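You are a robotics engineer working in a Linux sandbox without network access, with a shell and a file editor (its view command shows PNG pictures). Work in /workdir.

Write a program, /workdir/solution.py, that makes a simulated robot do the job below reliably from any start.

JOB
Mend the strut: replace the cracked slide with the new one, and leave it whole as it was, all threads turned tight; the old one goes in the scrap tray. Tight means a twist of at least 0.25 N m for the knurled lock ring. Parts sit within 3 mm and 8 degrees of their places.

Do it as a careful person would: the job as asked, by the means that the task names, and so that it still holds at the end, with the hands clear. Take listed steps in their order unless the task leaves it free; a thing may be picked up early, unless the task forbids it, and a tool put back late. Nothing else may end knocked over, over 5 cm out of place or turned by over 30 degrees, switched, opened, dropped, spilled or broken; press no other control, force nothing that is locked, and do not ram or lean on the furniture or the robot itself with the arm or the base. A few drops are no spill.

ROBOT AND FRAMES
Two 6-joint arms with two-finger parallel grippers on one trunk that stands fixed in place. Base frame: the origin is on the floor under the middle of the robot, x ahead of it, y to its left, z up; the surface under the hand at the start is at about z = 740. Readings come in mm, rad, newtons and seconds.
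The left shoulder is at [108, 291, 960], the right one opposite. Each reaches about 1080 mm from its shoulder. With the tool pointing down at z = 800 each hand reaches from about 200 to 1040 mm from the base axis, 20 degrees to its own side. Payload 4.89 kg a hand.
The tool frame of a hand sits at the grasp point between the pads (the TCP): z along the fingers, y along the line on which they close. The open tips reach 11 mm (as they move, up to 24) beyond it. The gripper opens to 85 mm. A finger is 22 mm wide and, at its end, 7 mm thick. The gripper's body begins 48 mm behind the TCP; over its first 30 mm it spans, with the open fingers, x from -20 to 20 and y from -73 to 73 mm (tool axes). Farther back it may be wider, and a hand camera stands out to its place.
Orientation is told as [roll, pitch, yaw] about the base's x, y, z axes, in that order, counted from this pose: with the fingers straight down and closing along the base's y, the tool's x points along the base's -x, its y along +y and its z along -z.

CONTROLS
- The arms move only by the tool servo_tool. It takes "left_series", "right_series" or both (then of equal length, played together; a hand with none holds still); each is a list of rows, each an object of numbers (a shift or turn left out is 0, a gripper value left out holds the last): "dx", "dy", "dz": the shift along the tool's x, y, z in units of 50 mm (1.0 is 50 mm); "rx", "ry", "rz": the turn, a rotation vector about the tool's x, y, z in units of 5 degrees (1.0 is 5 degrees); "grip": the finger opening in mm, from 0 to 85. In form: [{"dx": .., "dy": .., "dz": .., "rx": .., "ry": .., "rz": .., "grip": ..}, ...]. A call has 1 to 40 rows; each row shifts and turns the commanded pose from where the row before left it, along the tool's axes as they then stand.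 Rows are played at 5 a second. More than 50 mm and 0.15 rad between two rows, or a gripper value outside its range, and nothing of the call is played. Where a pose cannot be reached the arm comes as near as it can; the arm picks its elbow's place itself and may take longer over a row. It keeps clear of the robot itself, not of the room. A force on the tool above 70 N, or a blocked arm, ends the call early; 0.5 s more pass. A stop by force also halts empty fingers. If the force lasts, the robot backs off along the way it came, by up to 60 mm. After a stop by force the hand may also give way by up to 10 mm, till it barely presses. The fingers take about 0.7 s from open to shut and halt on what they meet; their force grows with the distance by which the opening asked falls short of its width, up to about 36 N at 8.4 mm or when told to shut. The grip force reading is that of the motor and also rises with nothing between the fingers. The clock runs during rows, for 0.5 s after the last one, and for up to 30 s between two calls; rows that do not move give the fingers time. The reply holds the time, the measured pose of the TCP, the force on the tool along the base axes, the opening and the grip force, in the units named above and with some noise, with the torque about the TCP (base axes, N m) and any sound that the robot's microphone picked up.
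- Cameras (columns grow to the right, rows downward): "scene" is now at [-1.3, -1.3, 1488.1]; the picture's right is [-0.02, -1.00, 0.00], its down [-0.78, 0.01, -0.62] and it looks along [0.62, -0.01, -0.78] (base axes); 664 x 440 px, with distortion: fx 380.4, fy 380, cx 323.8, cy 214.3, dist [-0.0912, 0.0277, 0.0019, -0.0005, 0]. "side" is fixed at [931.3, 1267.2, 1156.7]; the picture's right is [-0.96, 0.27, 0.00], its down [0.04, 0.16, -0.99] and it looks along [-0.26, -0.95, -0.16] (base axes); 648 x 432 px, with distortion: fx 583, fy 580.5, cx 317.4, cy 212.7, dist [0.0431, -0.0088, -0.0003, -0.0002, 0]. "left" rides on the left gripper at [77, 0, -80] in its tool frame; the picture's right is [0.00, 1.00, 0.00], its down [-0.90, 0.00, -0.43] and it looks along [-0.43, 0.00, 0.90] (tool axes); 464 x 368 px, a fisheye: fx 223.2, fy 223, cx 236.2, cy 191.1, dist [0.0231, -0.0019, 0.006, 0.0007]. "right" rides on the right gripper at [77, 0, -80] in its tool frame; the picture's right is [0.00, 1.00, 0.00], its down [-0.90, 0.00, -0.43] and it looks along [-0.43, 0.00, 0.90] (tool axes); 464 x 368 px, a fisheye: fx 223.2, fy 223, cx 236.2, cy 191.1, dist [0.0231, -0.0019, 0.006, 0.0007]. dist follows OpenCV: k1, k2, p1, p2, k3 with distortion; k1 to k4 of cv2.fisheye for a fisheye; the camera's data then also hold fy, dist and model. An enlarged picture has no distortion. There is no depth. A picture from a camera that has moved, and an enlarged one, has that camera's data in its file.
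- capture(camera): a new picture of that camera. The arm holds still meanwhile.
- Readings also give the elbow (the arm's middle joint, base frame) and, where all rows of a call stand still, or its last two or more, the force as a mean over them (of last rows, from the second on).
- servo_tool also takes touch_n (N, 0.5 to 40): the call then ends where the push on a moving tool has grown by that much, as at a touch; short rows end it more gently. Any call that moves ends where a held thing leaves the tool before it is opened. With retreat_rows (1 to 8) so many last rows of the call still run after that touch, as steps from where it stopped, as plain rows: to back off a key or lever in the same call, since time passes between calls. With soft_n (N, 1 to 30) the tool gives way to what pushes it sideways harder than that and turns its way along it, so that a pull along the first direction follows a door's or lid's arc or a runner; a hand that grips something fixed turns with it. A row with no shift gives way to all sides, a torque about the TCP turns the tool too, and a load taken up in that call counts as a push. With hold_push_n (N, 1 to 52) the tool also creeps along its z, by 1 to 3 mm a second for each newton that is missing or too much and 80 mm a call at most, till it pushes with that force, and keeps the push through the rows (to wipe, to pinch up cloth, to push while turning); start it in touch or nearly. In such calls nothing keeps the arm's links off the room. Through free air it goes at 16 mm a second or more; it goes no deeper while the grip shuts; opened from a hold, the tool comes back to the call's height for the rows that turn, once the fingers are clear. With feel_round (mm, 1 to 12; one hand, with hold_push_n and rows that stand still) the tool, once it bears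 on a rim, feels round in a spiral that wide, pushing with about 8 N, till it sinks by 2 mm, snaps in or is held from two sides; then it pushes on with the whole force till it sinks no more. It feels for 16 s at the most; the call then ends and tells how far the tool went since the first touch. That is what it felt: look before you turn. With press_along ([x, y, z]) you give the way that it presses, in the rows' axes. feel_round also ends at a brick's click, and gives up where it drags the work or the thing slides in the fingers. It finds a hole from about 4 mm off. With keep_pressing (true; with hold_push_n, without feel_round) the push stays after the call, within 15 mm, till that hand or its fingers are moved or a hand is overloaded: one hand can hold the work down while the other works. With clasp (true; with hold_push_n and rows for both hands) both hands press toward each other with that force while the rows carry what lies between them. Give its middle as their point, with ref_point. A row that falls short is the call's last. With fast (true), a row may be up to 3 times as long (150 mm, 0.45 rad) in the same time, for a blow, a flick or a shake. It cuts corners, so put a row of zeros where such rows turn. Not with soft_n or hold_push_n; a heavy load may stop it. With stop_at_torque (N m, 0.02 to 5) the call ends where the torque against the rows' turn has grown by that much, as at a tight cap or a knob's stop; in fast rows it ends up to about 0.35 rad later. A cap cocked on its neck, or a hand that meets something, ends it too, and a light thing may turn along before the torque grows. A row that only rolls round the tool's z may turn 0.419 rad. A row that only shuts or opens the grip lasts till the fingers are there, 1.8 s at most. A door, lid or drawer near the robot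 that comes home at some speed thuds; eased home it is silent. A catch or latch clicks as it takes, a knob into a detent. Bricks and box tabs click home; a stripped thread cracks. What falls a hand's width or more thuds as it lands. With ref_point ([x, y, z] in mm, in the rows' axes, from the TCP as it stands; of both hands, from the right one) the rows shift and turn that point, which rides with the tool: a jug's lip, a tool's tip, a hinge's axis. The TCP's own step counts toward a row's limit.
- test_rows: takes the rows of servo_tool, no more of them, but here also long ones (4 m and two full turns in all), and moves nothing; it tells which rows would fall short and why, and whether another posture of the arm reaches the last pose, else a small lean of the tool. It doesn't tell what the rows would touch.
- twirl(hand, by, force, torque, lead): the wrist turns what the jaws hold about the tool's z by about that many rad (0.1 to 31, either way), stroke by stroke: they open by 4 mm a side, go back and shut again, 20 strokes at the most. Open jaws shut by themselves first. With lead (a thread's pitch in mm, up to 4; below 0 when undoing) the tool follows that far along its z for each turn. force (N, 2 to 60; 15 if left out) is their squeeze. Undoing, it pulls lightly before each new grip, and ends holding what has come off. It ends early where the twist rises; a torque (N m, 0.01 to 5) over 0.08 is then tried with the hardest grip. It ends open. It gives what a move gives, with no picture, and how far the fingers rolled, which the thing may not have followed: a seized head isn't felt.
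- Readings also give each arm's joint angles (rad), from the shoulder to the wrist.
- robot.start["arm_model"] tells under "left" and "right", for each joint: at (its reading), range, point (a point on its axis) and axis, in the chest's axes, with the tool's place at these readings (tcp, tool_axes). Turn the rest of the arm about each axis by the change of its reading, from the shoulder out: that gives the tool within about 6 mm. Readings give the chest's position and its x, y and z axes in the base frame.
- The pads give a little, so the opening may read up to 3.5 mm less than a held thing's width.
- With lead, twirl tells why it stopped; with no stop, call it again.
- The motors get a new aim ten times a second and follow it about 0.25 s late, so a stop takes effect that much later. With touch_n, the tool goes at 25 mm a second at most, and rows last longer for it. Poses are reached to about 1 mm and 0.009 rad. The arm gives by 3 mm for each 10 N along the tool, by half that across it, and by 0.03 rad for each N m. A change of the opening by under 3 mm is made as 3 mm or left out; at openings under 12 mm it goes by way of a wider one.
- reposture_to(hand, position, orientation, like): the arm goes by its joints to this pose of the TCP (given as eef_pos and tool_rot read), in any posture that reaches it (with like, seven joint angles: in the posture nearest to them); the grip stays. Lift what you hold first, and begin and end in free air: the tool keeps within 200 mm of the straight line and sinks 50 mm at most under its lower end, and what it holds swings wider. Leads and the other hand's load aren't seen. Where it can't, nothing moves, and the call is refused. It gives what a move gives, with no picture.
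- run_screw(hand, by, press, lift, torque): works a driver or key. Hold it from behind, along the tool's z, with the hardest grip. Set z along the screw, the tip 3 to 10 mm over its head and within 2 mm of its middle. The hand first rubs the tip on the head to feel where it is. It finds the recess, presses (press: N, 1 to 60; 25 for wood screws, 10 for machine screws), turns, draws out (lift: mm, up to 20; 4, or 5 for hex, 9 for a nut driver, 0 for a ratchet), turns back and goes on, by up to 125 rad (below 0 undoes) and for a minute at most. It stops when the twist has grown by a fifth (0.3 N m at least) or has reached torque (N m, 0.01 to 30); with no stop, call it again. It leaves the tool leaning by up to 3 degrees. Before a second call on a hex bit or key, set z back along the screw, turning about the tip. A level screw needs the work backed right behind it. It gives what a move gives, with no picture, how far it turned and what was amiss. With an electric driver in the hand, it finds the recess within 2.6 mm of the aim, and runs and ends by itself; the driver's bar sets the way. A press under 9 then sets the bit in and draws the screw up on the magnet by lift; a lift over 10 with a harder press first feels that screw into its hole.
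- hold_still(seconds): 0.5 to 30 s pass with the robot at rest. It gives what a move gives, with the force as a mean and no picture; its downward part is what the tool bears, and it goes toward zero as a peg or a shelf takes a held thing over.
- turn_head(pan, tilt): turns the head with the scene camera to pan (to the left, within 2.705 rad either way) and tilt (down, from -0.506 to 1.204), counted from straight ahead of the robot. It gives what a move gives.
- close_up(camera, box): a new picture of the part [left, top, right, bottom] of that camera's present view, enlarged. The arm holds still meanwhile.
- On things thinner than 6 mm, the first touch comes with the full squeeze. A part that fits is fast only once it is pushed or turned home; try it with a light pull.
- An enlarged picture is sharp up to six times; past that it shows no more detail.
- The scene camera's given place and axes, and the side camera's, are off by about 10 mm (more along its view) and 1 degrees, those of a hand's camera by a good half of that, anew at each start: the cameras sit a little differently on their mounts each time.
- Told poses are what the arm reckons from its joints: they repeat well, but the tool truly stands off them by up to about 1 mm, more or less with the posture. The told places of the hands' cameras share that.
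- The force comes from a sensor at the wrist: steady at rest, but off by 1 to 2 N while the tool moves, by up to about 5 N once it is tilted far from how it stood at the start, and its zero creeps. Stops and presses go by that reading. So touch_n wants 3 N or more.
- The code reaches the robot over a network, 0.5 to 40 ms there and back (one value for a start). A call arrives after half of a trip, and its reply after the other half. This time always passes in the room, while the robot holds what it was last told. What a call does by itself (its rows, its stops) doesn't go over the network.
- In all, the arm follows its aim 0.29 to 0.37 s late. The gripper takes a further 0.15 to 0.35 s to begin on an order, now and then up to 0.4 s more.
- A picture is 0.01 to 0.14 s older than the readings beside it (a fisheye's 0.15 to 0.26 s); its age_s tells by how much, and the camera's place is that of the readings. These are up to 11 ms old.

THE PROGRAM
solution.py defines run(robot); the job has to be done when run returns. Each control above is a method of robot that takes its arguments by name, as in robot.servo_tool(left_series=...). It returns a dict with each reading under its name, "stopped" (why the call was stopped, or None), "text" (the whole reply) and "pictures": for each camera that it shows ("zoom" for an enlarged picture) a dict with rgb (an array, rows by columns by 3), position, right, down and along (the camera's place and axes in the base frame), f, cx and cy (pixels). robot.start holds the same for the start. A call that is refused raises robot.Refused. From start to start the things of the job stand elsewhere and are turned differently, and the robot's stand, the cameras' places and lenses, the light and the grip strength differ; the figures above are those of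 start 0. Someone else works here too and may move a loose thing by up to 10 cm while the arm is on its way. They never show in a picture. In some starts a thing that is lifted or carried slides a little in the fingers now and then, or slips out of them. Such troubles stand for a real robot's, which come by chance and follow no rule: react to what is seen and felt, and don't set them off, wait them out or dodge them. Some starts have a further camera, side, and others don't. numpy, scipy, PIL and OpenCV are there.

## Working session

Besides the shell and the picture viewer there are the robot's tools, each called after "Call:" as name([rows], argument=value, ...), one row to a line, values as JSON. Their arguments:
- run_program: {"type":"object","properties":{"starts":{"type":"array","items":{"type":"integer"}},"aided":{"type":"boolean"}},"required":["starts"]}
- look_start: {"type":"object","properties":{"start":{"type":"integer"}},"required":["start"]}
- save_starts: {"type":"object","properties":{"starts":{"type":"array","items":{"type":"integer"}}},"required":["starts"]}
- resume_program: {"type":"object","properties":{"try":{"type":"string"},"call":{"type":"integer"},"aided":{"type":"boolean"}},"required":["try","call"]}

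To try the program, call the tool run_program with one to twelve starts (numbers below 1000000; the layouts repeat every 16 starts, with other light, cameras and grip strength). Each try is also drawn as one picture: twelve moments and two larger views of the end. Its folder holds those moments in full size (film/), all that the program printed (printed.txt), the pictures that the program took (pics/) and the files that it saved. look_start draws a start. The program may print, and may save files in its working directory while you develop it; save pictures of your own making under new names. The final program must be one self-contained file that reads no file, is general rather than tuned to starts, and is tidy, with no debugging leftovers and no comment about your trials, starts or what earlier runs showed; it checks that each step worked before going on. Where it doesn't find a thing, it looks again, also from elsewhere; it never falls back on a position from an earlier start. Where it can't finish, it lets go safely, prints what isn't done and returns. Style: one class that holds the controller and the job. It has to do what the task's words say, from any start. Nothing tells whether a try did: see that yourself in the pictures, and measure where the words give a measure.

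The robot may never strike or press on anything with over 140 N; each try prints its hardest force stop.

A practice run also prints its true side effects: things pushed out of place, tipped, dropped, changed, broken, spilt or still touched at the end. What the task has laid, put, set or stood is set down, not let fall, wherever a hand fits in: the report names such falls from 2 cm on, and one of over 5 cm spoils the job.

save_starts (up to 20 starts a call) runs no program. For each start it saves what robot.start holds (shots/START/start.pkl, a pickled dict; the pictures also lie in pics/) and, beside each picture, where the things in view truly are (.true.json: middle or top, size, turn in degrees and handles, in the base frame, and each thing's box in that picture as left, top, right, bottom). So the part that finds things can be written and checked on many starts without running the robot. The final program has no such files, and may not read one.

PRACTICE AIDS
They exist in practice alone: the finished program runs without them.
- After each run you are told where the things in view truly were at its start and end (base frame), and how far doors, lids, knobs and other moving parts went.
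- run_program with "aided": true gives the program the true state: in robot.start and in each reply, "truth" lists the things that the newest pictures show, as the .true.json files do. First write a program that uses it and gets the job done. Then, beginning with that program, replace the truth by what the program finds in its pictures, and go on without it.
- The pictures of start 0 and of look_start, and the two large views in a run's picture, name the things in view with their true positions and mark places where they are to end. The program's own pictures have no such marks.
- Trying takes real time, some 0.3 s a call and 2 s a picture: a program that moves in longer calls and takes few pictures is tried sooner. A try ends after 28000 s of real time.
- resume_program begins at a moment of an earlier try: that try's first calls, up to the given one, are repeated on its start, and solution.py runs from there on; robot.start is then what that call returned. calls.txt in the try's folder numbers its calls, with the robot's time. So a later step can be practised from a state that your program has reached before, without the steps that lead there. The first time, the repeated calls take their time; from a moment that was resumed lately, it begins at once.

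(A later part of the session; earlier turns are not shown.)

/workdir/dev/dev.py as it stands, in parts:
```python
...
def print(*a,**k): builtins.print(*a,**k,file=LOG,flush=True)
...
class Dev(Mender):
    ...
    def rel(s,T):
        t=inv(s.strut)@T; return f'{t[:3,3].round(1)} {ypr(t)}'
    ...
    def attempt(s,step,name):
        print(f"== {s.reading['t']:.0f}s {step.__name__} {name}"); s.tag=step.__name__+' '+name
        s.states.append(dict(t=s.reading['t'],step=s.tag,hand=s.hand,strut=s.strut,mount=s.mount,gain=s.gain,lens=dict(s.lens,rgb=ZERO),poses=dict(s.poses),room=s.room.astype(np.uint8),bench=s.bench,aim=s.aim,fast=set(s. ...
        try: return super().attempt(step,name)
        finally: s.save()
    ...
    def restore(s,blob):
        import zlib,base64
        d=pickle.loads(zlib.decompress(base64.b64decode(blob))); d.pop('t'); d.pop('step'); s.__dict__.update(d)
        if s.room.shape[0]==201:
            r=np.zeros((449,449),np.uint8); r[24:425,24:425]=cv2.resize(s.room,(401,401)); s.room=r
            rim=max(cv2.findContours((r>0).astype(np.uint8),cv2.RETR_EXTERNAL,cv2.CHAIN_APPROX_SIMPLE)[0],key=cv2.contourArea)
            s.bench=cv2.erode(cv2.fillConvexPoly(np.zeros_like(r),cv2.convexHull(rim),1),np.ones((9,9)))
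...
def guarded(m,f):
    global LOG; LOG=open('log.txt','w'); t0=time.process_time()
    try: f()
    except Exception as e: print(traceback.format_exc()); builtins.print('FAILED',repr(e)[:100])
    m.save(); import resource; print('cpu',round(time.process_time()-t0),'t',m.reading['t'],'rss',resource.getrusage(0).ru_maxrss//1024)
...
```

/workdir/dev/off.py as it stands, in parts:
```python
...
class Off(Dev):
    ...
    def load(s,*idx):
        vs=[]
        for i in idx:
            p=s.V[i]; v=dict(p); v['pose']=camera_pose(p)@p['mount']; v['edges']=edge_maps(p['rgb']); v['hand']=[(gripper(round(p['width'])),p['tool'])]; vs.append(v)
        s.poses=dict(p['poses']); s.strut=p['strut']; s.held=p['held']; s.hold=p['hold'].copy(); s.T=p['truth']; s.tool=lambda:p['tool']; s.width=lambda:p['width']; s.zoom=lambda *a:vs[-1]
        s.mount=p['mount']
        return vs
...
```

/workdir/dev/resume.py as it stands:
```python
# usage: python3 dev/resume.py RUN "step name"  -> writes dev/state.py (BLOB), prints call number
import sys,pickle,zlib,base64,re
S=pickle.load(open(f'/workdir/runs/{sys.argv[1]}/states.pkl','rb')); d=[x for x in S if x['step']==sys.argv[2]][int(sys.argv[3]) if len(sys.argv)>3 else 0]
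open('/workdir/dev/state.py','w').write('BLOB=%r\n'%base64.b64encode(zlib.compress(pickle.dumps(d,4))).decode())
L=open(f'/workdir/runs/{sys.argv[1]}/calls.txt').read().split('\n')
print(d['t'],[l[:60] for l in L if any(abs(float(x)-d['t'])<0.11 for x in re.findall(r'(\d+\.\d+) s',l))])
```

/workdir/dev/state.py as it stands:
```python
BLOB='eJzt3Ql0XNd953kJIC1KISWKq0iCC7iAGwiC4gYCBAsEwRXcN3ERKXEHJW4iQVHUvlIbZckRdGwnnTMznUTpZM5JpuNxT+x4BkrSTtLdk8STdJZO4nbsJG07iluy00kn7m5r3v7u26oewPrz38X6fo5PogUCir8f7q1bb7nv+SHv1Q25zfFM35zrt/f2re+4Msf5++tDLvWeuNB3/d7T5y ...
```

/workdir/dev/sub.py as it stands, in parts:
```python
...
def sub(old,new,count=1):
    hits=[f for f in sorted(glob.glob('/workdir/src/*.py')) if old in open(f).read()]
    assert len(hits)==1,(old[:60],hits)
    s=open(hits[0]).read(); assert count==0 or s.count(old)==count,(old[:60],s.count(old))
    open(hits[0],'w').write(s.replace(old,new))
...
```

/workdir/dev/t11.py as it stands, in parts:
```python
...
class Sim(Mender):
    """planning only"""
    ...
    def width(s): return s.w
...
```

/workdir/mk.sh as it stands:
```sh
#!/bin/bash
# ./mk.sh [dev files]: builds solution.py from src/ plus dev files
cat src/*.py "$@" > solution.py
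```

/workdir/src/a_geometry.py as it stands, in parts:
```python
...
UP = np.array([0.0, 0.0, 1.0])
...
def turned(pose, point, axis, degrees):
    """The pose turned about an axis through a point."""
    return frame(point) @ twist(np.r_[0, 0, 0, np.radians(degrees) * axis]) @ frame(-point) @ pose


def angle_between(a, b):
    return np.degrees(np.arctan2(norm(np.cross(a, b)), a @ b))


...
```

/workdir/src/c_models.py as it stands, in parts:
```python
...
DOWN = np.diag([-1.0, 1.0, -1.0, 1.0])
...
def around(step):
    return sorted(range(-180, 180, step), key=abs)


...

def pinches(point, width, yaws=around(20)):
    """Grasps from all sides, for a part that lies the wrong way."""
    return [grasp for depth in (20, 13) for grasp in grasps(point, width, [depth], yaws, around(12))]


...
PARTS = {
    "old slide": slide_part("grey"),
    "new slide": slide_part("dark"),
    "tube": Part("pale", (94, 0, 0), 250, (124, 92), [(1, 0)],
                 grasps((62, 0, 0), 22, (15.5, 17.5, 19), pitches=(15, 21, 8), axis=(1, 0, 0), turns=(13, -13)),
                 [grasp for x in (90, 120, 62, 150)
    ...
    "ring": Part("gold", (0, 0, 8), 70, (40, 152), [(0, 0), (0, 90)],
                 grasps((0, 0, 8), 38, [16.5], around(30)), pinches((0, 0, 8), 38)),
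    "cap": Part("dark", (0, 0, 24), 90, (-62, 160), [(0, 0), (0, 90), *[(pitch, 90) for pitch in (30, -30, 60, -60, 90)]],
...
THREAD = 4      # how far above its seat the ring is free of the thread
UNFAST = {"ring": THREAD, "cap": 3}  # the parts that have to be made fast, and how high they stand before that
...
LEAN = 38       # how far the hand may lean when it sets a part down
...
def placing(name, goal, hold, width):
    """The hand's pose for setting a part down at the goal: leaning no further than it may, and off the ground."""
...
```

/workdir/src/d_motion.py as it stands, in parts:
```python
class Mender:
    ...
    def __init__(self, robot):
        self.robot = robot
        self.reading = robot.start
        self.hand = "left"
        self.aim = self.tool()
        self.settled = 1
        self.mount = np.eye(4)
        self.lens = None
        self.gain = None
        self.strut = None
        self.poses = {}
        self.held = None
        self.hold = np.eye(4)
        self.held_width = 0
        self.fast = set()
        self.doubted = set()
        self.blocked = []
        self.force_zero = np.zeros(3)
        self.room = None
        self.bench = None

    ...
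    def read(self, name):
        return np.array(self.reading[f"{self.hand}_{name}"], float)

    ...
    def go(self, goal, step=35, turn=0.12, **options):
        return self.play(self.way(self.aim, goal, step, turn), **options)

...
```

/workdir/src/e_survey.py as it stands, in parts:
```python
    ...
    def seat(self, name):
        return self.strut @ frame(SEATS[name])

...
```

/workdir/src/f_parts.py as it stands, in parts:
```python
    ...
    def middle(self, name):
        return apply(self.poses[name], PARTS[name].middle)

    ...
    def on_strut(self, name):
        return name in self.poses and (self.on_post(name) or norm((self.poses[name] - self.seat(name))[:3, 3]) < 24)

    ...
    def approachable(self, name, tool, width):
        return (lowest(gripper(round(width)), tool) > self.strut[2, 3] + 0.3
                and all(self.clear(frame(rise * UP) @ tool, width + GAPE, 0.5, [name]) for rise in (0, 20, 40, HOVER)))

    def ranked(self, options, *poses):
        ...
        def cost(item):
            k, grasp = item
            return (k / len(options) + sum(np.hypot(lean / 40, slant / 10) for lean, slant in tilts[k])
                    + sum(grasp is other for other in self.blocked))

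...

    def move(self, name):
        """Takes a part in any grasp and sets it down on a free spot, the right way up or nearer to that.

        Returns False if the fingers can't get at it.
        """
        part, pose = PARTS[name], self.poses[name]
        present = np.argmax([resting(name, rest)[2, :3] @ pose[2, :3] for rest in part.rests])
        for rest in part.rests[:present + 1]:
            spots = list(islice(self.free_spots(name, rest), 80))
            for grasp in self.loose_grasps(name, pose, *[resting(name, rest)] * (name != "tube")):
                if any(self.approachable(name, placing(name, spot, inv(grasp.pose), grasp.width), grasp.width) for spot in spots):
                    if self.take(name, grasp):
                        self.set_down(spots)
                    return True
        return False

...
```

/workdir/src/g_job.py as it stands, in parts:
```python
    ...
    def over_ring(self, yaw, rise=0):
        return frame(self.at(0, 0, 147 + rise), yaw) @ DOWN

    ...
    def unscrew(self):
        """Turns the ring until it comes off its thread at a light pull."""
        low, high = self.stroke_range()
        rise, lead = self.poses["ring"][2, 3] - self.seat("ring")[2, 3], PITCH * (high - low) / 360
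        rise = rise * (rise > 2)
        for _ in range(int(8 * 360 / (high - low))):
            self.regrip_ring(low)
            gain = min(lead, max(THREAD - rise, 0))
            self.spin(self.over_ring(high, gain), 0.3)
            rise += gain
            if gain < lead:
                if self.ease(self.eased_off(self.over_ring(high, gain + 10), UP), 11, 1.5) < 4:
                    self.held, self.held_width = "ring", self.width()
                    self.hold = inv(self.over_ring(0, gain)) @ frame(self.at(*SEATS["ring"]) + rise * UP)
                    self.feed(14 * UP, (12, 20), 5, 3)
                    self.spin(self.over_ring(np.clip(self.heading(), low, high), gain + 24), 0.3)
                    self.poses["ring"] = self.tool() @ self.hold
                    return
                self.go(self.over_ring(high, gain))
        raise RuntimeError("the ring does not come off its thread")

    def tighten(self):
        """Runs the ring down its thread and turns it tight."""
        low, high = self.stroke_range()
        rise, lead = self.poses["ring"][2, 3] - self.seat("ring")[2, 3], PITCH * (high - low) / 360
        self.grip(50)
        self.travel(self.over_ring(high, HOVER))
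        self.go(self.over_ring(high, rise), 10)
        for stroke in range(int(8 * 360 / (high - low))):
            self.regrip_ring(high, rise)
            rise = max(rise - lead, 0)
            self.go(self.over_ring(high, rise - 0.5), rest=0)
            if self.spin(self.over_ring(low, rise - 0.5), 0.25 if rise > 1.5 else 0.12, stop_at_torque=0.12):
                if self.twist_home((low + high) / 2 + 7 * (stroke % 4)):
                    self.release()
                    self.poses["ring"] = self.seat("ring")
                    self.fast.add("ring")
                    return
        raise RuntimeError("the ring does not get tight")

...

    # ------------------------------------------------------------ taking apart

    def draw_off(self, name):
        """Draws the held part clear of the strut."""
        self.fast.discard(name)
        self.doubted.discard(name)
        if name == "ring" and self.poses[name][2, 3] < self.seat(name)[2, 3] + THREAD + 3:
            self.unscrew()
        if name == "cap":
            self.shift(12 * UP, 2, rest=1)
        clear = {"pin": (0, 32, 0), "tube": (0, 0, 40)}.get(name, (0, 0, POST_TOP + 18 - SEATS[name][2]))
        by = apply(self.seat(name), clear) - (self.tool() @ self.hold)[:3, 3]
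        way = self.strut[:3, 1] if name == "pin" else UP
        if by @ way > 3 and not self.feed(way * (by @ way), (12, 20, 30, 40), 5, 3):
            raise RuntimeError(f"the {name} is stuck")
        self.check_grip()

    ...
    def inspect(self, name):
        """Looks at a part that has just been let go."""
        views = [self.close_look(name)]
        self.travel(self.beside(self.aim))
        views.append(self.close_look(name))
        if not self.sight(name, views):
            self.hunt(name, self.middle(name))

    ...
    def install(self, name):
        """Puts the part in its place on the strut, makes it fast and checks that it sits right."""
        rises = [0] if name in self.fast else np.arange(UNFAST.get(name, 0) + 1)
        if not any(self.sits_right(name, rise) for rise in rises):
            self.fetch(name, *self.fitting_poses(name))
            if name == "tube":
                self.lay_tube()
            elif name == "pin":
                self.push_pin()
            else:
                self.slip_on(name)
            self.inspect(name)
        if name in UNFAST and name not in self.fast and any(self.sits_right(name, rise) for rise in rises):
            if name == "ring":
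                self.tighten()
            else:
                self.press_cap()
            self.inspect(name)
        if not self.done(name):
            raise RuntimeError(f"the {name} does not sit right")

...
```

```bash
cd /workdir; cat src/b_vision.py
```

```text
# ---------------------------------------------------------------- vision

BINS = 12


def project(lens, points):
    """Pixels of points given in a camera's own frame."""
    x, y, z = np.moveaxis(points, -1, 0)
    if lens.get("model") == "fisheye":
        off = np.hypot(x, y) + 1e-9
        angle = np.arctan2(off, z)
        gain = angle * np.polyval([*lens["dist"][::-1], 1], np.minimum(angle, 1.6) ** 2) / off
        a, b = x * gain, y * gain
    else:
        a, b = x / np.maximum(z, 1), y / np.maximum(z, 1)
        if "dist" in lens:
            k1, k2, p1, p2, k3 = lens["dist"]
            r2 = np.minimum(a * a + b * b, 4)
            gain = np.polyval([k3, k2, k1, 1], r2)
            a, b = (a * gain + 2 * p1 * a * b + p2 * (r2 + 2 * a * a),
                    b * gain + 2 * p2 * a * b + p1 * (r2 + 2 * b * b))
    return np.stack([lens["cx"] + lens["f"] * a, lens["cy"] + lens.get("fy", lens["f"]) * b], -1)


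def camera_pose(picture):
    pose = np.eye(4)
    axes = np.c_[picture["right"], picture["down"], picture["along"]]
    pose[:3, :3] = Rotation.from_matrix(axes).as_matrix()
    pose[:3, 3] = picture["position"]
    return pose


def edge_maps(rgb):
    """Edge points to a fraction of a pixel, and per direction the distance to the nearest and its number."""
    image = cv2.GaussianBlur(np.log(rgb.astype(np.float32) + 60), (0, 0), 1.2)
    gx, gy = (cv2.Sobel(image, cv2.CV_32F, k, 1 - k, scale=1 / 8) for k in (1, 0))
    xx, yy, xy = (gx * gx).mean(2), (gy * gy).mean(2), (gx * gy).mean(2)
    strength = np.sqrt((xx + yy + np.hypot(xx - yy, 2 * xy)) / 2)
    angle = np.arctan2(2 * xy, xx - yy) / 2
    cols, rows = np.meshgrid(*(np.arange(n, dtype=np.float32) for n in strength.shape[::-1]))
    far_before, before, after, far_after = (
        cv2.remap(strength, cols + s * np.cos(angle), rows + s * np.sin(angle), cv2.INTER_LINEAR, borderValue=1e3)
        for s in (-3.5, -1, 1, 3.5))
    floor = np.clip(3.5 * np.percentile(strength, 35), 0.009, 0.02)
    ridge = (strength >= before) & (strength > after) & (strength > 1.4 * np.minimum(far_before, far_after) + floor)
    _, chain, facts, _ = cv2.connectedComponentsWithStats(ridge.astype(np.uint8))
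    ridge &= facts[chain, cv2.CC_STAT_AREA] >= 7
    slide = (after - before) / np.maximum(2 * (2 * strength - before - after), 1e-9)
    places = np.dstack([cols + slide * np.cos(angle), rows + slide * np.sin(angle)])
    distances, nearest = [], []
    for k in range(BINS):
        chosen = ridge & (np.abs(np.sin(angle - k * np.pi / BINS)) < 0.3)
        chosen[0, 0] = True
        distance, label = cv2.distanceTransformWithLabels((~chosen).astype(np.uint8), cv2.DIST_L2, 5,
                                                          labelType=cv2.DIST_LABEL_PIXEL)
        distances.append(distance)
        nearest.append(np.flatnonzero(chosen).astype(np.int32)[label - 1])
    return places.reshape(-1, 2), np.array(distances), np.array(nearest)


def outline(view, body, pose, others, most=500):
    """The visible edge points of a posed shape: their numbers and their normals in the picture."""
    eye = view["pose"][:3, 3]
    facing = np.einsum("nfk,nk->nf", body.faces, apply(inv(pose), eye) - body.points) > 0
    index = np.flatnonzero((facing[:, 0] != facing[:, 1]) | (body.sharp & facing[:, 0]))
    to_camera = inv(view["pose"]) @ pose
    pixels = project(view, apply(to_camera, body.points[index]))
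    index = index[((pixels > 3) & (pixels < np.array(view["rgb"].shape[1::-1]) - 4)).all(1)]
    index = index[::len(index) // (2 * most) + 1]
    index = index[~hidden(apply(pose, body.points[index]), eye, [(body, pose), *others, *view["hand"]])]
    ends = [project(view, apply(to_camera, body.points[index] + s * body.tangents[index])) for s in (-0.2, 0.2)]
    along = ends[1] - ends[0]
    length = norm(along, axis=1)
    keep = length > 0.3 * np.median(length) if len(index) else np.zeros(0, bool)
    return index[keep], (along[keep] / length[keep, None])[:, ::-1] * [1, -1]


def lookup(view, pixels, normals, table):
    bins = np.round(np.arctan2(normals[:, 1], normals[:, 0]) * BINS / np.pi).astype(int) % BINS
    cols, rows = np.moveaxis(np.clip(pixels.round(), 0, np.array(table.shape[:0:-1]) - 1).astype(int), -1, 0)
    return table[bins, rows, cols]


def edge_scores(views, body, pose, others, shifts, slack, colour=None, most=120):
    """For each shift of the pose, the share of its outline that has an edge within about slack mm, by that colour."""
    total, count = np.zeros(len(shifts)), 0
    for view in views:
        index, normals = outline(view, body, pose, others, most)
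        back = inv(view["pose"])
        points = apply(back @ pose, body.points[index])
        width = np.maximum(slack * view["f"] / norm(points, axis=1), 1.5)
        pixels = project(view, points + (shifts @ back[:3, :3].T)[:, None])
        hits = np.exp(-0.5 * (lookup(view, pixels, normals, view["edges"][1]) / width) ** 2)
        if colour:
            hits *= 0.3 + 0.7 * lookup(view, pixels, normals, spread_colour(view, colour))
        total += hits.sum(1)
        count += len(index)
    return total / max(count, 20)


def refine(views, body, pose, others, spread, pivot, slack=2.0, mount_spread=np.zeros(6)):
    """Draws a shape's outline onto the edges in the views.

    spread tells how far the pose may be off along and about the axes of the pivot (mm, rad), mount_spread the
    same for the camera on its mount. Returns the pose and the correction of the mount.
    """
    scale = np.r_[spread, mount_spread]
    state = np.zeros(12)
    lever = inv(pivot) @ pose
    for width in np.geomspace(slack, 0.25, 6):
        posed = [dict(view, pose=view["pose"] @ twist(state[6:])) for view in views]
        outlines = [outline(view, body, pivot @ twist(state[:6]) @ lever, others) for view in posed]
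        for _ in range(3):
            matrix, vector = np.eye(12), -state / np.maximum(scale, 1e-9)
            for view, (index, normals) in zip(views, outlines):
                to_camera = inv(view["pose"] @ twist(state[6:])) @ pivot @ twist(state[:6])
                own = apply(lever, body.points[index])
                points = apply(to_camera, own)
                pixels = project(view, points)
                found = view["edges"][0][lookup(view, pixels, normals, view["edges"][2])]
                per_mm = view["f"] / norm(points, axis=1)
                miss = norm(found - pixels, axis=1) / np.maximum(width * per_mm, 1.2)
                weight = np.exp(-0.25 * miss ** 2) / np.maximum(0.6 * per_mm, 1.5) / np.sqrt(1 + len(index) / 200)
                pull = np.stack([((project(view, points + 0.01 * e) - pixels) * normals).sum(1) / 0.01
                                 for e in np.eye(3)], 1)
                own_pull = pull @ to_camera[:3, :3]
                rows = np.c_[own_pull, np.cross(own, own_pull), -pull, -np.cross(points, pull)]
                rows *= scale * weight[:, None]
                matrix += rows.T @ rows
                vector += rows.T @ (weight * ((found - pixels) * normals).sum(1))
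            state += scale * np.linalg.solve(matrix, vector)
    return pivot @ twist(state[:6]) @ lever, twist(state[6:])


def balance(rgb):
    """The gains that give the green bench mat its usual colour in a camera's pictures."""
    pixels = cv2.blur(rgb, (3, 3)).reshape(-1, 3).astype(float)
    light = pixels.sum(1)
    r, g, b = pixels.T / (light + 30)
    green = (g - r > 0.035) & (g - b > 0.005) & (light > 120)
    if green.sum() < 500:
        return np.ones(3)
    lit = green & (np.abs(light / np.percentile(light[green], 65) - 1) < 0.1)
    return [105, 129, 116] / np.median(pixels[lit], axis=0)


def colours(view):
    """How much each pixel looks like each kind of surface, from 0 to 1."""
    if "colours" in view:
        return view["colours"]
    image = cv2.GaussianBlur((view["rgb"] * view["gain"]).astype(np.float32), (0, 0), 0.7)
    r, g, b = np.moveaxis(image, 2, 0) / (image.sum(2) + 30)
    light = image.sum(2) / 350

    def over(value, level, blur=0.04):
        return np.clip((value - level) / blur + 0.5, 0, 1)

    green = over(g - r, 0.03, 0.03) * over(g - b, -0.005, 0.03)
    plain = (1 - green) * over(0.09, np.maximum(np.abs(r - b), np.abs(r - g)))
    view["colours"] = {
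        "mat": green * over(light, 0.25, 0.1),
        "wood": over(r - b, 0.08) * over(r - g, 0.02) * over(0.17, r - g) * over(0.17, g - b),
        "gold": over(g - b, 0.15) * over(r - g, -0.02),
        "blue": over(b - r, 0.11) * over(b - g, 0.07),
        "red": over(r - g, 0.2, 0.08) * over(0.08, g - b),
        "pale": plain * over(light, 0.8, 0.3),
        "grey": plain * over(light, 0.45, 0.2),
        "dark": np.maximum(over(0.27, light, 0.1), plain * over(0.8, light, 0.2)) * over(0.1, np.abs(r - b))}
    view["colours"]["ground"] = np.maximum(view["colours"]["mat"], view["colours"]["red"])
    return view["colours"]


def spread_colour(view, colour):
    """A table for lookup that tells where a colour is within about a millimetre."""
    size = 2 * max(2, round(view["f"] / 160)) + 1
    near = cv2.dilate(colours(view)[colour], np.ones((size, size), np.uint8))
    return np.broadcast_to(near, (BINS, *near.shape))


def unoccluded(view, things):
    """A mask of the picture without the things, the gripper and a fisheye's black corners."""
    mask = np.ones(view["rgb"].shape[:2], np.uint8)
    for body, pose in [*view["hand"], *things]:
        for solid in body.solids:
            corners = solid.corners if len(solid.corners) > 16 else (solid.corners[:, None] + solid.corners) / 2
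            seen = apply(inv(view["pose"]) @ pose, corners.reshape(-1, 3))
            if (seen[:, 2] > 0).any():
                pixels = np.clip(project(view, seen[seen[:, 2] > 0]), -4e3, 4e3).astype(np.int32)
                cv2.fillConvexPoly(mask, cv2.convexHull(pixels), 0)
    if view.get("model") == "fisheye":
        rows, cols = np.indices(mask.shape)
        mask[np.hypot(cols - view["cx"], rows - view["cy"]) > 1.03 * view["f"]] = 0
    return mask.astype(np.float32)


def colour_at(views, colour, grid, things=()):
    """For each view and place of the grid how much it shows that colour there; NaN where the place is out of sight."""
    layers = []
    for view in views:
        seen = apply(inv(view["pose"]), grid)
        pixels = np.where(seen[..., 2:] > 20, project(view, seen), -9).astype(np.float32)
        value, valid = (cv2.remap(image, pixels, None, cv2.INTER_LINEAR)
                        for image in (colours(view)[colour], unoccluded(view, things)))
        layers.append(np.where(valid > 0.99, value, np.nan))
    return np.array(layers)


def seen_mean(values):
    return np.nansum(values, 0) / np.maximum(np.isfinite(values).sum(0), 1)


def plane_grid(centre, reach, cell):
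    steps = np.arange(-(reach // cell), reach // cell + 1) * cell
    return np.stack(np.meshgrid(steps, steps, [0], indexing="ij"), -1)[:, :, 0] + np.asarray(centre, float)


def sweep(views, pattern, centre, reach, yaws, cell=5, keep=1, things=()):
    """The likeliest (score, pose) of a pattern on the bench. It lists (colour, height, places) that belong to a thing."""
    pad = int(max(norm(places, axis=1).max() for _, _, places in pattern) / cell) + 1
    grid = plane_grid(centre, reach + pad * cell, cell)
    size = len(grid) - 2 * pad
    maps = [seen_mean(colour_at(views, colour, grid + [0, 0, height], things)) for colour, height, _ in pattern]
    scores, best_yaw = np.zeros((size, size)), np.zeros((size, size))
    for yaw in yaws:
        score = np.ones((size, size))
        for layer, (_, _, places) in zip(maps, pattern):
            offsets = np.round(places @ frame(yaw=yaw)[:2, :2].T / cell).astype(int) + pad
            score *= 0.1 + sum(layer[i:i + size, j:j + size] for i, j in offsets) / len(offsets)
        best_yaw[score > scores] = yaw
        scores = np.maximum(scores, score)
    grid, found = grid[pad:-pad, pad:-pad], []
    for _ in range(keep):
        top = np.unravel_index(scores.argmax(), scores.shape)
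        found.append((scores[top] ** (1 / len(pattern)) - 0.1, frame(grid[top], best_yaw[top])))
        scores[norm(grid - grid[top], axis=2) < 35] = 0
    return found
```

```bash
cd /workdir; cat dev/t18.py; cat dev/t11.py | head -40; cat dev/sub.py; python3 - <<'E'
import json,glob
for s in range(16):
    t=json.load(open(glob.glob(f'shots/{s}/pics/*scene*.true.json')[0]))
    t=t if isinstance(t,list) else t.get('things',t)
    d={x['name']:x for x in t if 'centre' in x}
    print(s,{k:[round(v) for v in d[k]['centre'][:2]] for k in ('knurled lock ring','new slide','scrap tray','strut leaflet') if k in d}, d.get('cracked slide',{}).get('yaw'))
E
```

```text
import sys; sys.argv.append('x')
exec(open('/workdir/dev/t11.py').read())
from multiprocessing import Pool
RUNS=['039_start1','037_start3','039_start4','039_start5','039_start8','039_start13']#['037_start0','039_start1','037_start2','037_start3','039_start4','039_start5','039_start6','039_start7','039_start8','037_start9','039_start10','039_start11','037_start12','039_start13','037_start14','039_start15']
def job(run):
    m=Sim(run,'install new slide'); n='new slide'; P0=m.poses[n]; rng=np.random.default_rng(1); res=[]
    class Got(Exception): pass
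    def take(*a): raise Got
    m.take=take
    class Drag(Exception): pass
    def dr(*a): raise Drag
    m.grip=dr; nd=0
    for k in range(14):
        while True:
            a=rng.uniform(0,6.28); P=frame(rng.uniform(40,100)*(k>0)*np.array([np.cos(a),np.sin(a),0]))@P0@frame(yaw=rng.uniform(-20,20)*(k>0))
            q=apply(inv(m.strut)@P,(13,0,0))
            if min(gap(dots(SHAPES[n],frame(2*UP)@P),*t) for t in m.things(n))>8 and q[0]<505 and q[1]<195 or k==0: break
        m.poses[n]=P
        try: m.fetch(n,*m.fitting_poses(n))
        except Got: continue
        except Drag: nd+=1
        except RuntimeError: res.append((q[:2].round().tolist(),round(ypr(inv(m.strut)@P)[0]),round(norm((m.middle(n)-m.shoulder())[:2]))))
    return run,nd,res
if __name__=='__main__':
    for r in Pool(2).imap(job,RUNS): print(r)
exec(open('dev/off.py').read())
class Sim(Mender):
    """planning only"""
    def __init__(s,run,step,k=0):
        S=pickle.load(open(f'/workdir/runs/{run}/states.pkl','rb')); d=dict([x for x in S if x['step']==step][k]); d.pop('t'); d.pop('step')
        s.held=None; s.hold=np.eye(4); s.fast=set(); s.blocked=[]; s.doubted=set(); s.__dict__.update(d); s.reading={'chest position':[0,0,960]}; s.w=85
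    def width(s): return s.w
    def tool(s): return s.aim
    rel=Dev.rel
if __name__=='__main__' and len(sys.argv)==1:
    m=Sim('023_start3','install spacer')
    n='ring'; g=m.grasp_for(n,m.seat(n)); m.aim=frame(40*UP)@m.poses[n]@g.pose; m.held=n; m.hold=inv(g.pose); m.w=36
    goal=frame(UP*(POST_TOP+18-118))@m.seat(n)@g.pose
    st=m.stage(goal); print(m.rel(st@DOWN),m.rel(m.aim@DOWN))
    load=(SHAPES[n],m.hold)
    for dz in (0,30,60,100,150):
        print(dz,[m.clear(frame(dz*UP)@m.aim,36,mg,load=load) for mg in (-3,1,10,20)],[m.clear(frame(dz*UP)@st,36,mg,load=load) for mg in (-3,1,10,20)])
    print(m.route(st) is None); m.aim=st; print(m.route(goal) is None)
    for mg in (1,5,10,15,20): print(mg,m.clear(goal,36,mg,load=load))
import glob
def sub(old,new,count=1):
    hits=[f for f in sorted(glob.glob('/workdir/src/*.py')) if old in open(f).read()]
    assert len(hits)==1,(old[:60],hits)
    s=open(hits[0]).read(); assert count==0 or s.count(old)==count,(old[:60],s.count(old))
    open(hits[0],'w').write(s.replace(old,new))
def redef(name,new):
    """replace a whole def (method or function) by new text"""
    import re
    for f in sorted(glob.glob('/workdir/src/*.py')):
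        L=open(f).read().split('\n')
        for i,l in enumerate(L):
            m=re.match(r'( *)def '+name+r'\(',l)
            if m and len(m[1])==len(new.lstrip('\n'))-len(new.lstrip()) or (m and not new.strip()):
                j=i+1
                while j<len(L) and (not L[j].strip() or len(L[j])-len(L[j].lstrip())>len(m[1])): j+=1
                k=j
                while not L[k-1].strip(): k-=1
                L[i:(k if new.strip() else j)]=new.strip('\n').split('\n') if new.strip() else []
                open(f,'w').write('\n'.join(L)); return
    raise KeyError(name)
0 {'knurled lock ring': [689, 131], 'new slide': [885, 205], 'scrap tray': [458, -53], 'strut leaflet': [857, -22]} -135.0
1 {'knurled lock ring': [680, -195], 'new slide': [1014, -188], 'scrap tray': [386, -190], 'strut leaflet': [713, -395]} -180.0
2 {'knurled lock ring': [730, -245], 'new slide': [875, -104], 'strut leaflet': [758, -428]} -180.0
3 {'knurled lock ring': [630, -395], 'new slide': [1048, -461]} -180.0
4 {'knurled lock ring': [630, -345], 'new slide': [1088, -260], 'scrap tray': [385, -308], 'strut leaflet': [632, -560]} -180.0
5 {'knurled lock ring': [760, 131], 'new slide': [1047, 408], 'scrap tray': [622, -11]} -135.0
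6 {'knurled lock ring': [689, 343], 'new slide': [773, 666], 'scrap tray': [607, 189]} -135.0
7 {'knurled lock ring': [760, 202], 'new slide': [1059, 521], 'scrap tray': [585, 108]} -135.0
8 {'knurled lock ring': [730, -345], 'new slide': [1052, -302], 'scrap tray': [493, -437]} -180.0
9 {'knurled lock ring': [689, 131], 'new slide': [886, 484], 'scrap tray': [459, -78], 'strut leaflet': [900, 40]} -135.0
10 {'knurled lock ring': [680, -195], 'new slide': [943, -52], 'strut leaflet': [684, -398]} -180.0
11 {'knurled lock ring': [680, -195], 'new slide': [751, -274], 'scrap tray': [416, -183], 'strut leaflet': [789, -435]} -180.0
12 {'knurled lock ring': [689, 131], 'new slide': [813, 390], 'scrap tray': [490, 33]} -135.0
13 {'knurled lock ring': [730, -245], 'new slide': [1057, -206], 'scrap tray': [456, -253]} -180.0
14 {'knurled lock ring': [689, 202], 'new slide': [993, 499], 'scrap tray': [492, 32]} -135.0
15 {'knurled lock ring': [689, 131], 'new slide': [1014, 488], 'scrap tray': [479, 95]} -135.0
```

```bash
cd /workdir; python3 - <<'E'
exec(open('dev/sub.py').read())
sub('''        self.fast = set()
''','''        self.fast = set()
        self.threaded = True
''')
sub('''                    self.held, self.held_width = "ring", self.width()
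''','''                    self.held, self.held_width, self.threaded = "ring", self.width(), False
''')
sub('''        self.go(self.over_ring(high, rise), 10)
        for stroke''','''        self.go(self.over_ring(high, rise), 10)
        self.threaded = True
        for stroke''')
sub('''    # ------------------------------------------------------------ taking apart
''','''    def upside_down(self):
        """Whether the ring has slid past its thread without being turned; it takes the thread one way up only."""
        return not self.threaded and self.on_strut("ring") and (self.poses["ring"] - self.seat("ring"))[2, 3] < THREAD / 2

    def turn_over(self):
        """Lays the ring on its rim, so that it goes back on the post the other way up."""
        if not self.move("ring", PARTS["ring"].rests[1:]):
            raise RuntimeError("there is no room to turn the ring over")
        if not self.on_strut("ring"):
            self.poses["ring"] = turned(self.poses["ring"], self.middle("ring"), UP, 180)

    # ------------------------------------------------------------ taking apart
''')
sub('''        if name == "ring" and self.poses[name][2, 3] < self.seat(name)[2, 3] + THREAD + 3:
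''','''        if name == "ring" and self.poses[name][2, 3] < self.seat(name)[2, 3] + THREAD + 3 and not self.upside_down():
''')
sub('''            self.inspect(name)
        if name in UNFAST and''','''            self.inspect(name)
        if name == "ring" and self.upside_down():
            return self.turn_over()
        if name in UNFAST and''')
sub('''    def move(self, name):
        """Takes a part in any grasp and sets it down on a free spot, the right way up or nearer to that.
''','''    def move(self, name, rests=()):
        """Takes a part in any grasp and sets it down on a free spot: in one of the rests, or else the right way up or nearer to that.
''')
sub('''for rest in part.rests[:present + 1]:''','''for rest in rests or part.rests[:present + 1]:''')
sub('''def pinches(point, width, yaws=around(20)):''','''def pinches(point, width, yaws=around(18)):''')
sub('''around(30)), pinches((0, 0, 8), 38)),''','''around(30)), pinches((0, 0, 10), 38)),''')
E
cat > dev/t21.py <<'E'
import sys; sys.argv.append('x')
exec(open('/workdir/dev/t11.py').read())
for run in sys.argv[1:-1]:
    m=Sim(run,'install ring'); n='ring'; m.threaded=False
    m.poses[n]=m.seat(n)
    class Got(Exception): pass
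    def take(name,g):
        m.g=g; m.hold=inv(g.pose); m.w=38; t=m.poses[n]@g.pose; print('  take',m.rel(t@DOWN),round(angle_between(t[:3,2],-UP))); return True
    def set_down(spots):
        for s in spots:
            t=placing(n,s,m.hold,38)
            if m.approachable(n,t,38):
                print('  set',m.rel(t@DOWN),round(angle_between(t[:3,2],-UP)),'part',m.rel(t@m.hold)); m.poses[n]=s; return
    m.take=take; m.set_down=set_down
    t0=time.time(); print(run); m.turn_over(); print(m.move(n), m.rel(m.poses[n]), round(time.time()-t0))
E
./mk.sh dev/dev.py; cat dev/off.py | head -20; python3 dev/t21.py 043_start40 043_start36 043_start37 043_start45 043_start39 043_start42
```

```text
import sys,glob,pickle,json
exec(''.join(open(f).read() for f in sorted(glob.glob('/workdir/src/*.py')))+open('/workdir/dev/dev.py').read())
src=open('/workdir/dev/vt.py').read(); exec(src[src.index('def overlay'):src.index("exec(open('/workdir/src/c_models")])
class Off(Dev):
    def __init__(s,run):
        f=open(f'/workdir/runs/{run}/views.pkl','rb'); s.V=[]; s.views=[]; s.blocked=[]
        while f.peek(1):
            x=pickle.load(f); s.V+=x if isinstance(x,list) else [x]
    def load(s,*idx):
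        vs=[]
        for i in idx:
            p=s.V[i]; v=dict(p); v['pose']=camera_pose(p)@p['mount']; v['edges']=edge_maps(p['rgb']); v['hand']=[(gripper(round(p['width'])),p['tool'])]; vs.append(v)
        s.poses=dict(p['poses']); s.strut=p['strut']; s.held=p['held']; s.hold=p['hold'].copy(); s.T=p['truth']; s.tool=lambda:p['tool']; s.width=lambda:p['width']; s.zoom=lambda *a:vs[-1]
        s.mount=p['mount']
        return vs
    def find(s,tag,held=None): return [i for i,v in enumerate(s.V) if tag in v['tag'] and (held is None or bool(v['held'])==held)]
    def draw(s,v,sc=1,box=None,edges=False):
        th=[(SHAPES[n],P) for n,P in s.poses.items() if n!=s.held and n!='leaflet']
        if s.held: th.append((SHAPES[s.held],s.tool()@s.hold))
        im=overlay(v,th,sc=sc,edges=edges)
043_start40
  take [  0.   11.8 144.2] [-90. -36.  -0.] 36
  set [ 29.9 141.9  36.1] [-135.   38.   -0.] 38 part [ 45.4 157.4  17.6] [-45.   0.  74.]
  take [ 48.5 160.5  35.7] [45.1 30.   0.1] 30
  set [ 40.  163.5  31.9] [-90.  -37.9  -0. ] 38 part [ 40.  155.    6.9] [-0.   0.  22.1]
True [ 40.  152.    0.1] [0. 0. 0.] 2
043_start36
  take [  0.   11.8 144.2] [-90. -36.   0.] 36
  set [ 30.  141.9  36.2] [-135.   38.   -0.] 38 part [ 45.4 157.4  17.6] [-45.   0.  74.]
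  take [ 52.9 164.8  30.1] [45.3 54.1  0.3] 54
  set [ 40.  163.8  26.3] [-90. -36.   0.] 36 part [ 40.  152.    0.1] [-0.  0. -0.]
True [ 40.  152.    0.1] [-0.  0.  0.] 2
043_start37
  take [  0.   11.8 144.2] [-90. -36.   0.] 36
  set [ 29.9 141.9  36.1] [-135.   38.   -0.] 38 part [ 45.4 157.4  17.6] [-45.   0.  74.]
  take [ 52.8 164.8  30.1] [45.  53.9  0. ] 54
  set [ 40.  163.8  26.3] [-90. -36.   0.] 36 part [ 40.  152.    0.1] [-0.  0. -0.]
True [ 40.  152.    0.1] [-0.  0. -0.] 2
043_start45
  take [  0.   11.8 144.2] [-90. -36.  -0.] 36
  set [ 29.9 141.9  36.1] [-135.   38.   -0.] 38 part [ 45.4 157.4  17.6] [-45.   0.  74.]
  take [ 44.7 164.3  34.8] [ 34.9  28.4 -20.6] 35
  set [ 43.6 163.   31.9] [-108.  -38.   -0.] 38 part [ 40.9 154.8   6.9] [-1.2 -6.6 21. ]
True [ 40.  152.    0.1] [-0.  0.  0.] 2
043_start39
  take [ -0.   11.8 144.2] [-90. -36.   0.] 36
  set [ 29.9 141.9  36.2] [-135.   38.    0.] 38 part [ 45.4 157.4  17.6] [-45.  -0.  74.]
  take [ 52.9 164.9  30.1] [45.  54.1 -0. ] 54
  set [ 40.  163.8  26.3] [-90. -36.   0.] 36 part [ 40.  152.    0.1] [-0.  0. -0.]
True [ 40.  152.    0.1] [-0.  0. -0.] 2
043_start42
  take [ -0.   11.8 144.2] [-90. -36.  -0.] 36
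  set [ 29.9 141.9  36.1] [-135.   38.   -0.] 38 part [ 45.4 157.4  17.6] [-45.   0.  74.]
  take [ 48.5 160.5  35.7] [45. 30.  0.] 30
  set [ 40.  163.6  31.9] [-90. -38.  -0.] 38 part [ 40.  155.    6.9] [-0.  0. 22.]
True [ 40.  152.    0.1] [0. 0. 0.] 2
```

```bash
cd /workdir; python3 - <<'E'
exec(open('dev/sub.py').read())
sub('''                    + sum(grasp is other for other in self.blocked))''','''                    + max(tilts[k][-1][0] - LEAN, 0) / 40 + sum(grasp is other for other in self.blocked))''')
sub('''        """Takes a part in any grasp and sets it down on a free spot: in one of the rests, or else the right way up or nearer to that.
''','''        """Takes a part in any grasp and sets it down on a free spot: in these rests, or else the right way up or nearly.
''')
E
sed -i 's/aim=s.aim,fast=set(s.fast)))/aim=s.aim,fast=set(s.fast),threaded=s.threaded))/' dev/dev.py
python3 dev/t21.py 043_start40 043_start36 043_start45;  python3 dev/resume.py 043_start40 "install ring"; cat > dev/x4b.py <<'E'
def run(robot):
    m=Dev(robot); m.restore(BLOB); m.threaded=False; guarded(m,m.mend)
E
./mk.sh dev/dev.py dev/state.py dev/x4b.py
```

```text
043_start40
  take [ -0.   17.3 138. ] [-90. -60.  -0.] 60
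  set [ 40.  140.   35.7] [-90.  30.   0.] 30 part [ 40.  160.   18.3] [ 0.  0. 90.]
  take [ 40.  170.2  30.1] [90.1 53.9  0.1] 54
  set [ 40.  163.8  26.3] [-90. -36.  -0.] 36 part [ 40.  152.    0.1] [ 0.  0. -0.]
True [ 40.  152.    0.1] [0. 0. 0.] 2
043_start36
  take [  0.   17.3 138. ] [-90. -60.  -0.] 60
  set [ 40.  140.   35.7] [-90.  30.   0.] 30 part [ 40.  160.   18.3] [ 0.  0. 90.]
  take [ 40.  170.2  30.1] [90.3 53.9  0.3] 54
  set [ 40.  163.8  26.3] [-90. -36.   0.] 36 part [ 40.  152.    0.1] [-0.  0. -0.]
True [ 40.  152.    0.1] [-0.  0.  0.] 2
043_start45
  take [  0.   17.3 138. ] [-90. -60.  -0.] 60
  set [ 40.  140.   35.7] [-90.  30.   0.] 30 part [ 40.  160.   18.3] [ 0.  0. 90.]
  take [ 40.  170.2  30.1] [90. 54.  0.] 54
  set [ 40.  163.8  26.3] [-90. -36.  -0.] 36 part [ 40.  152.    0.1] [-0.  0.  0.]
True [ 40.  152.    0.1] [-0.  0.  0.] 2
568.6 ['308 568.6 s servo_tool', '309 568.6 s close_up']
```

Call:
resume_program(try="043_start40", call=308, aided=true)

```text
start 40: the program ran to its end; ended at 1509 s after 491 calls; force stops 0; side effects: none; picture: runs/044_start40/film.png
truly, at the start (base frame, mm): new slide middle [1052.0, -302.0, 755.0], turned 21.0 degrees; brace tube middle [854.0, -345.0, 808.0], turned -180.0 degrees; brace pin middle [760.0, -334.0, 808.0], turned -180.0 degrees; spacer sleeve middle [730.0, -345.0, 833.0], turned -180.0 degrees; strap collar middle [720.0, -345.0, 851.0], turned -180.0 degrees; knurled lock ring middle [730.0, -345.0, 866.0], turned -180.0 degrees; eye cap middle [730.0, -345.0, 907.0], turned -180.0 degrees; cracked slide middle [744.0, -345.0, 807.0], turned -180.0 degrees; scrap tray top [493.0, -437.0, 744.0], turned -140.0 degrees; scrap tray middle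 [493.0, -437.0, 755.0], turned -140.0 degrees; set screw box middle [440.0, -620.0, 762.0], turned 177.0 degrees
truly, at the end (base frame, mm): new slide middle [743.0, -346.0, 807.0], turned 178.0 degrees; brace tube middle [855.0, -345.0, 808.0], turned -179.0 degrees; brace pin middle [760.0, -335.0, 808.0], turned -179.0 degrees; spacer sleeve middle [731.0, -345.0, 833.0], turned 180.0 degrees; strap collar middle [720.0, -345.0, 851.0], turned 180.0 degrees; knurled lock ring middle [730.0, -345.0, 866.0], turned 59.0 degrees; eye cap middle [730.0, -345.0, 907.0], turned -180.0 degrees; cracked slide middle [493.0, -436.0, 759.0], turned 180.0 degrees; scrap tray top [493.0, -437.0, 744.0], turned -140.0 degrees; scrap tray middle [493.0, -437.0, 755.0], turned -140.0 degrees; set screw box middle [440.0, -620.0, 762.0], turned 177.0 degrees; strut leaflet middle [849.0, -595.0, 873.0], turned -179.0 degrees
```

```bash
cd /workdir; cut -c1-200 runs/044_start40/log.txt | head -80
```

```text
== 569s install ring
    loose ring 0.56 [-99.   30.    0.5] [-0.   0.1  0.5] err [ 1.2 -0.6 -0.4] 34 tilt 180
    sight ring [-99.   30.    0.5] [-0.   0.1  0.5] err [ 1.2 -0.6 -0.4] 34 tilt 180
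    post ring 0.61 [  0.2  -0.3 118. ] [-0.   0.   0.1] err [ 1.4 -0.6 -0.9] 35 tilt 180
    sight ring [  0.2  -0.3 118. ] [-0.   0.   0.1] err [ 1.4 -0.6 -0.9] 35 tilt 180
    post ring 0.51 [  0.2   0.  118.3] [-0.   0.1  0.2] err [ 1.4 -0.3 -0.6] 35 tilt 180
    sight ring [  0.2   0.  118.3] [-0.   0.1  0.2] err [ 1.4 -0.3 -0.6] 35 tilt 180
631.6   ease f3 short 4.9: p [ 39.8 140.5  36.4] [-89.8  30.4   0.2] F [-0.9  0.6  0.3] Mz -0.05 w 38.1 
== 635s install ring
    rearrange ring
    loose ring 0.64 [ 41.7 144.5  18.3] [179.9  -0.   90.1] err [ 0.9  0.1 -0.7] 180 tilt 90
    sight ring [ 41.7 144.5  18.3] [179.9  -0.   90.1] err [ 0.9  0.1 -0.7] 180 tilt 90
667.3   ease f3 short 4.9: p [ 39.9 163.2  28.1] [-90.1 -35.6  -0. ] F [0.4 0.4 0.8] Mz 0.0 w 38.1 
    loose ring 0.57 [ 40.3 152.6   0.8] [ 0.   0.3 -0.1] err [ 0.5 -0.8 -0.1] 142 tilt 0
    sight ring [ 40.3 152.6   0.8] [ 0.   0.3 -0.1] err [ 0.5 -0.8 -0.1] 142 tilt 0
701.5   ease f3 short 5.0: p [ -0.7   0.2 147.7] [0.  0.  0.2] F [-2.   4.6  0.9] Mz 0.02 w 36.5 
    post ring 0.61 [ -0.    0.1 122.2] [-0.1  0.   0. ] err [ 1.2 -0.2 -0.6] 143 tilt 0
    sight ring [ -0.    0.1 122.2] [-0.1  0.   0. ] err [ 1.2 -0.2 -0.6] 143 tilt 0
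791.7   play stopped in row 10 (right hand): the torque grew by the amount asked; the commanded pose is now the measured on: p [ -0.6   0.8 146.2] [76.3  0.1  0.2] F [-1.7  0.8  0.3] Mz -0.13 w 36.5 s
    twirl True the twist at the wrist rose to the torque asked for
    post ring 0.58 [ -0.1   0.1 118.1] [ 0.   0.1 -0. ] err [ 1.1 -0.2 -0.7] 149 tilt 0
    sight ring [ -0.1   0.1 118.1] [ 0.   0.1 -0. ] err [ 1.1 -0.2 -0.7] 149 tilt 0
== 816s install cap
    loose cap 0.72 [-62.4 158.9   1. ] [-0.8 -0.1  0. ] err [ 0.6 -0.6 -0. ] -1 tilt 0
    sight cap [-62.4 158.9   1. ] [-0.8 -0.1  0. ] err [ 0.6 -0.6 -0. ] -1 tilt 0
841.0   ease f8 short 8.3: p [  0.7  -0.2 186.6] [ 0.1  0.  -0.1] F [-1.2  0.5  0.4] Mz 0.04 w 30.5 
847.6   ease f3 short 3.1: p [  0.5   0.4 168.4] [-0.4  0.3 -0.4] F [-0.7  0.3  0.9] Mz 0.03 w 30.5 
    post cap 0.73 [  0.3   0.2 140.4] [-0.5  0.1 -0.1] err [ 1.6 -0.1 -1.4] -0 tilt 0
    sight cap [  0.3   0.2 140.4] [-0.5  0.1 -0.1] err [ 1.6 -0.1 -1.4] -0 tilt 0
861.2   ease f4 short 2.2: p [  0.3  -0.3 220.4] [-0.   0.   0.1] F [-0.4  0.6  1.1] Mz 0.0 w 0.0 
866.1   play None: p [  0.   -0.2 218.9] [-0.  -0.1  0.1] F [-5.9 -0.2 28.7] Mz 0.02 w 0.0 heard: snap
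869.2   play fell short: p [  0.1  -0.4 252.4] [-0.   0.   0.1] F [-0.5  0.3  0.5] Mz -0.01 w 0.0 
    post cap 0.78 [  0.1   0.2 140.1] [-0.7  0.  -0.1] err [ 1.3 -0.  -0.7] -1 tilt 0
    sight cap [  0.1   0.2 140.1] [-0.7  0.  -0.1] err [ 1.3 -0.  -0.7] -1 tilt 0
    post collar 0.74 [  0.    0.1 104. ] [3.4 0.1 0.1] err [ 1.  -0.8 -0.8] -1 tilt 0
    sight collar [  0.    0.1 104. ] [3.4 0.1 0.1] err [ 1.  -0.8 -0.8] -1 tilt 0
    loose pin 0.59 [29.4  5.6 68.3] [ 2.7 -0.7 -4.1] err [ 1.1 -0.1 -0.3] -0 tilt 94
    seated pin 0.19 [29.4 -1.1 68. ] [ 0.4  0.  -3.6] err [ 1.5 -6.8 -0.5] -3 tilt 94
    sight pin [29.4  5.6 68.3] [ 2.7 -0.7 -4.1] err [ 1.1 -0.1 -0.3] -0 tilt 94
    loose old slide 0.74 [-251.6  -91.2    4.6] [-0.2  0.4  0.1] err [ 0.5 -0.9 -0.4] -0 tilt 0
    sight old slide [-251.6  -91.2    4.6] [-0.2  0.4  0.1] err [ 0.5 -0.9 -0.4] -0 tilt 0
== 898s remove cap
    post cap 0.76 [ -0.1   0.1 140.4] [ 0.6  0.  -0.2] err [ 1.1 -0.1 -0.4] 1 tilt 0
    sight cap [ -0.1   0.1 140.4] [ 0.6  0.  -0.2] err [ 1.1 -0.1 -0.4] 1 tilt 0
914.9   play None: p [  0.    0.5 178.7] [ 0.5 -0.2 -0.2] F [-1.9  0.9  0.6] Mz -0.01 w 30.5 heard: pop
928.8   ease f3 short 4.5: p [-61.9 159.7  26.6] [ 0.1 -0.1 -0.2] F [-1.2  0.8  1.4] Mz 0.01 w 30.5 
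== 932s remove ring
    post ring 0.56 [ -0.2  -0.  118.1] [ 0.  0. -0.] err [ 1.  -0.3 -0.7] 149 tilt 0
    sight ring [ -0.2  -0.  118.1] [ 0.  0. -0.] err [ 1.  -0.3 -0.7] 149 tilt 0
991.4   ease f11 short 9.3: p [ -2.1   1.4 148.2] [136.5  -0.3  -0. ] F [-0.9  0.5  0.6] Mz 0.02 w 36.5 
1007.0   play LOST : p [ -0.3  -0.5 171.2] [136.1   0.1  -0.2] F [-3.1 -0.2  0.7] Mz 0.06 w 21.9 stopped in row 4 (right hand): the held thing left the tool; the comma
ring: the ring has left the fingers
1007.0   RECOVER held ring: p [ -0.3  -0.5 171.2] [136.1   0.1  -0.2] F [-3.1 -0.2  0.7] Mz 0.06 w 21.9 stopped in row 4 (right hand): the held thing left the tool; the comma
    post ring 0.58 [ -0.1   0.  122.7] [-0. -0.  0.] err [ 1.1 -0.3 -0.1] -33 tilt 0
    HUNT ring [ -0.1   0.  122.7] [-0. -0.  0.] err [ 1.1 -0.3 -0.1] -33 tilt 0
== 1021s remove ring
    post ring 0.58 [ -0.3   0.1 123.1] [ 0. -0. -0.] err [ 0.9 -0.3  0.3] -33 tilt 0
    sight ring [ -0.3   0.1 123.1] [ 0. -0. -0.] err [ 0.9 -0.3  0.3] -33 tilt 0
1048.9   play LOST : p [  0.   -0.4 170.5] [136.1   0.1   0.1] F [-0.9  0.6  0.8] Mz 0.0 w 27.5 stopped in row 4 (right hand): the held thing left the tool; the comma
ring: the ring has left the fingers
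1048.9   RECOVER held ring: p [  0.   -0.4 170.5] [136.1   0.1   0.1] F [-0.9  0.6  0.8] Mz 0.0 w 27.5 stopped in row 4 (right hand): the held thing left the tool; the comma
    post ring 0.59 [ -0.2   0.1 122.7] [-0. -0.  0.] err [ 1.  -0.2 -0.1] -32 tilt 0
    HUNT ring [ -0.2   0.1 122.7] [-0. -0.  0.] err [ 1.  -0.2 -0.1] -32 tilt 0
== 1063s remove ring
    post ring 0.58 [ -0.3   0.1 123.1] [ 0. -0. -0.] err [ 0.9 -0.2  0.2] -32 tilt 0
    sight ring [ -0.3   0.1 123.1] [ 0. -0. -0.] err [ 0.9 -0.2  0.2] -32 tilt 0
1109.2   ease f3 short 4.8: p [ 39.5 151.4  24.5] [-0.3 -0.4 -0.2] F [-0.9  1.   0.8] Mz 0.02 w 35.9 
== 1112s remove collar
    post collar 0.64 [  0.2  -0.2 104.3] [3.3 0.2 0.1] err [ 1.1 -1.2 -0.5] -1 tilt 0
    sight collar [  0.2  -0.2 104.3] [3.3 0.2 0.1] err [ 1.1 -1.2 -0.5] -1 tilt 0
1143.6   ease f3 short 4.6: p [119.6 152.3  25.6] [ 0.1 -0.2 -0.1] F [-0.4  0.6  1. ] Mz 0.0 w 30.5 
== 1147s remove spacer
    post spacer 0.71 [ 0.2 -0.1 82.2] [-0.   0.2  0. ] err [ 0.4 -0.5 -0.6] -4 tilt 1
    sight spacer [ 0.2 -0.1 82.2] [-0.   0.2  0. ] err [ 0.4 -0.5 -0.6] -4 tilt 1
1175.1   ease f3 short 4.4: p [-90.8 100.1  34.7] [0.1 0.1 0.1] F [-0.7  1.   1.1] Mz 0.0 w 28.4 
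== 1179s install pin
    loose pin 0.77 [29.9  5.8 68. ] [ 3.2 -2.2 -4.8] err [ 0.6  0.1 -0.7] 0 tilt 95
    seated pin 0.26 [28.8  0.5 67.9] [ 0.6 -0.1 -3.7] err [-0.1 -5.2 -0.6] -2 tilt 95
    sight pin [29.9  5.8 68. ] [ 3.2 -2.2 -4.8] err [ 0.6  0.1 -0.7] 0 tilt 95
    loose pin 0.67 [29.8 -0.1 67.8] [ 0.3 -0.9 -1.5] err [ 0.9  0.2 -0.3] 0 tilt 94
```

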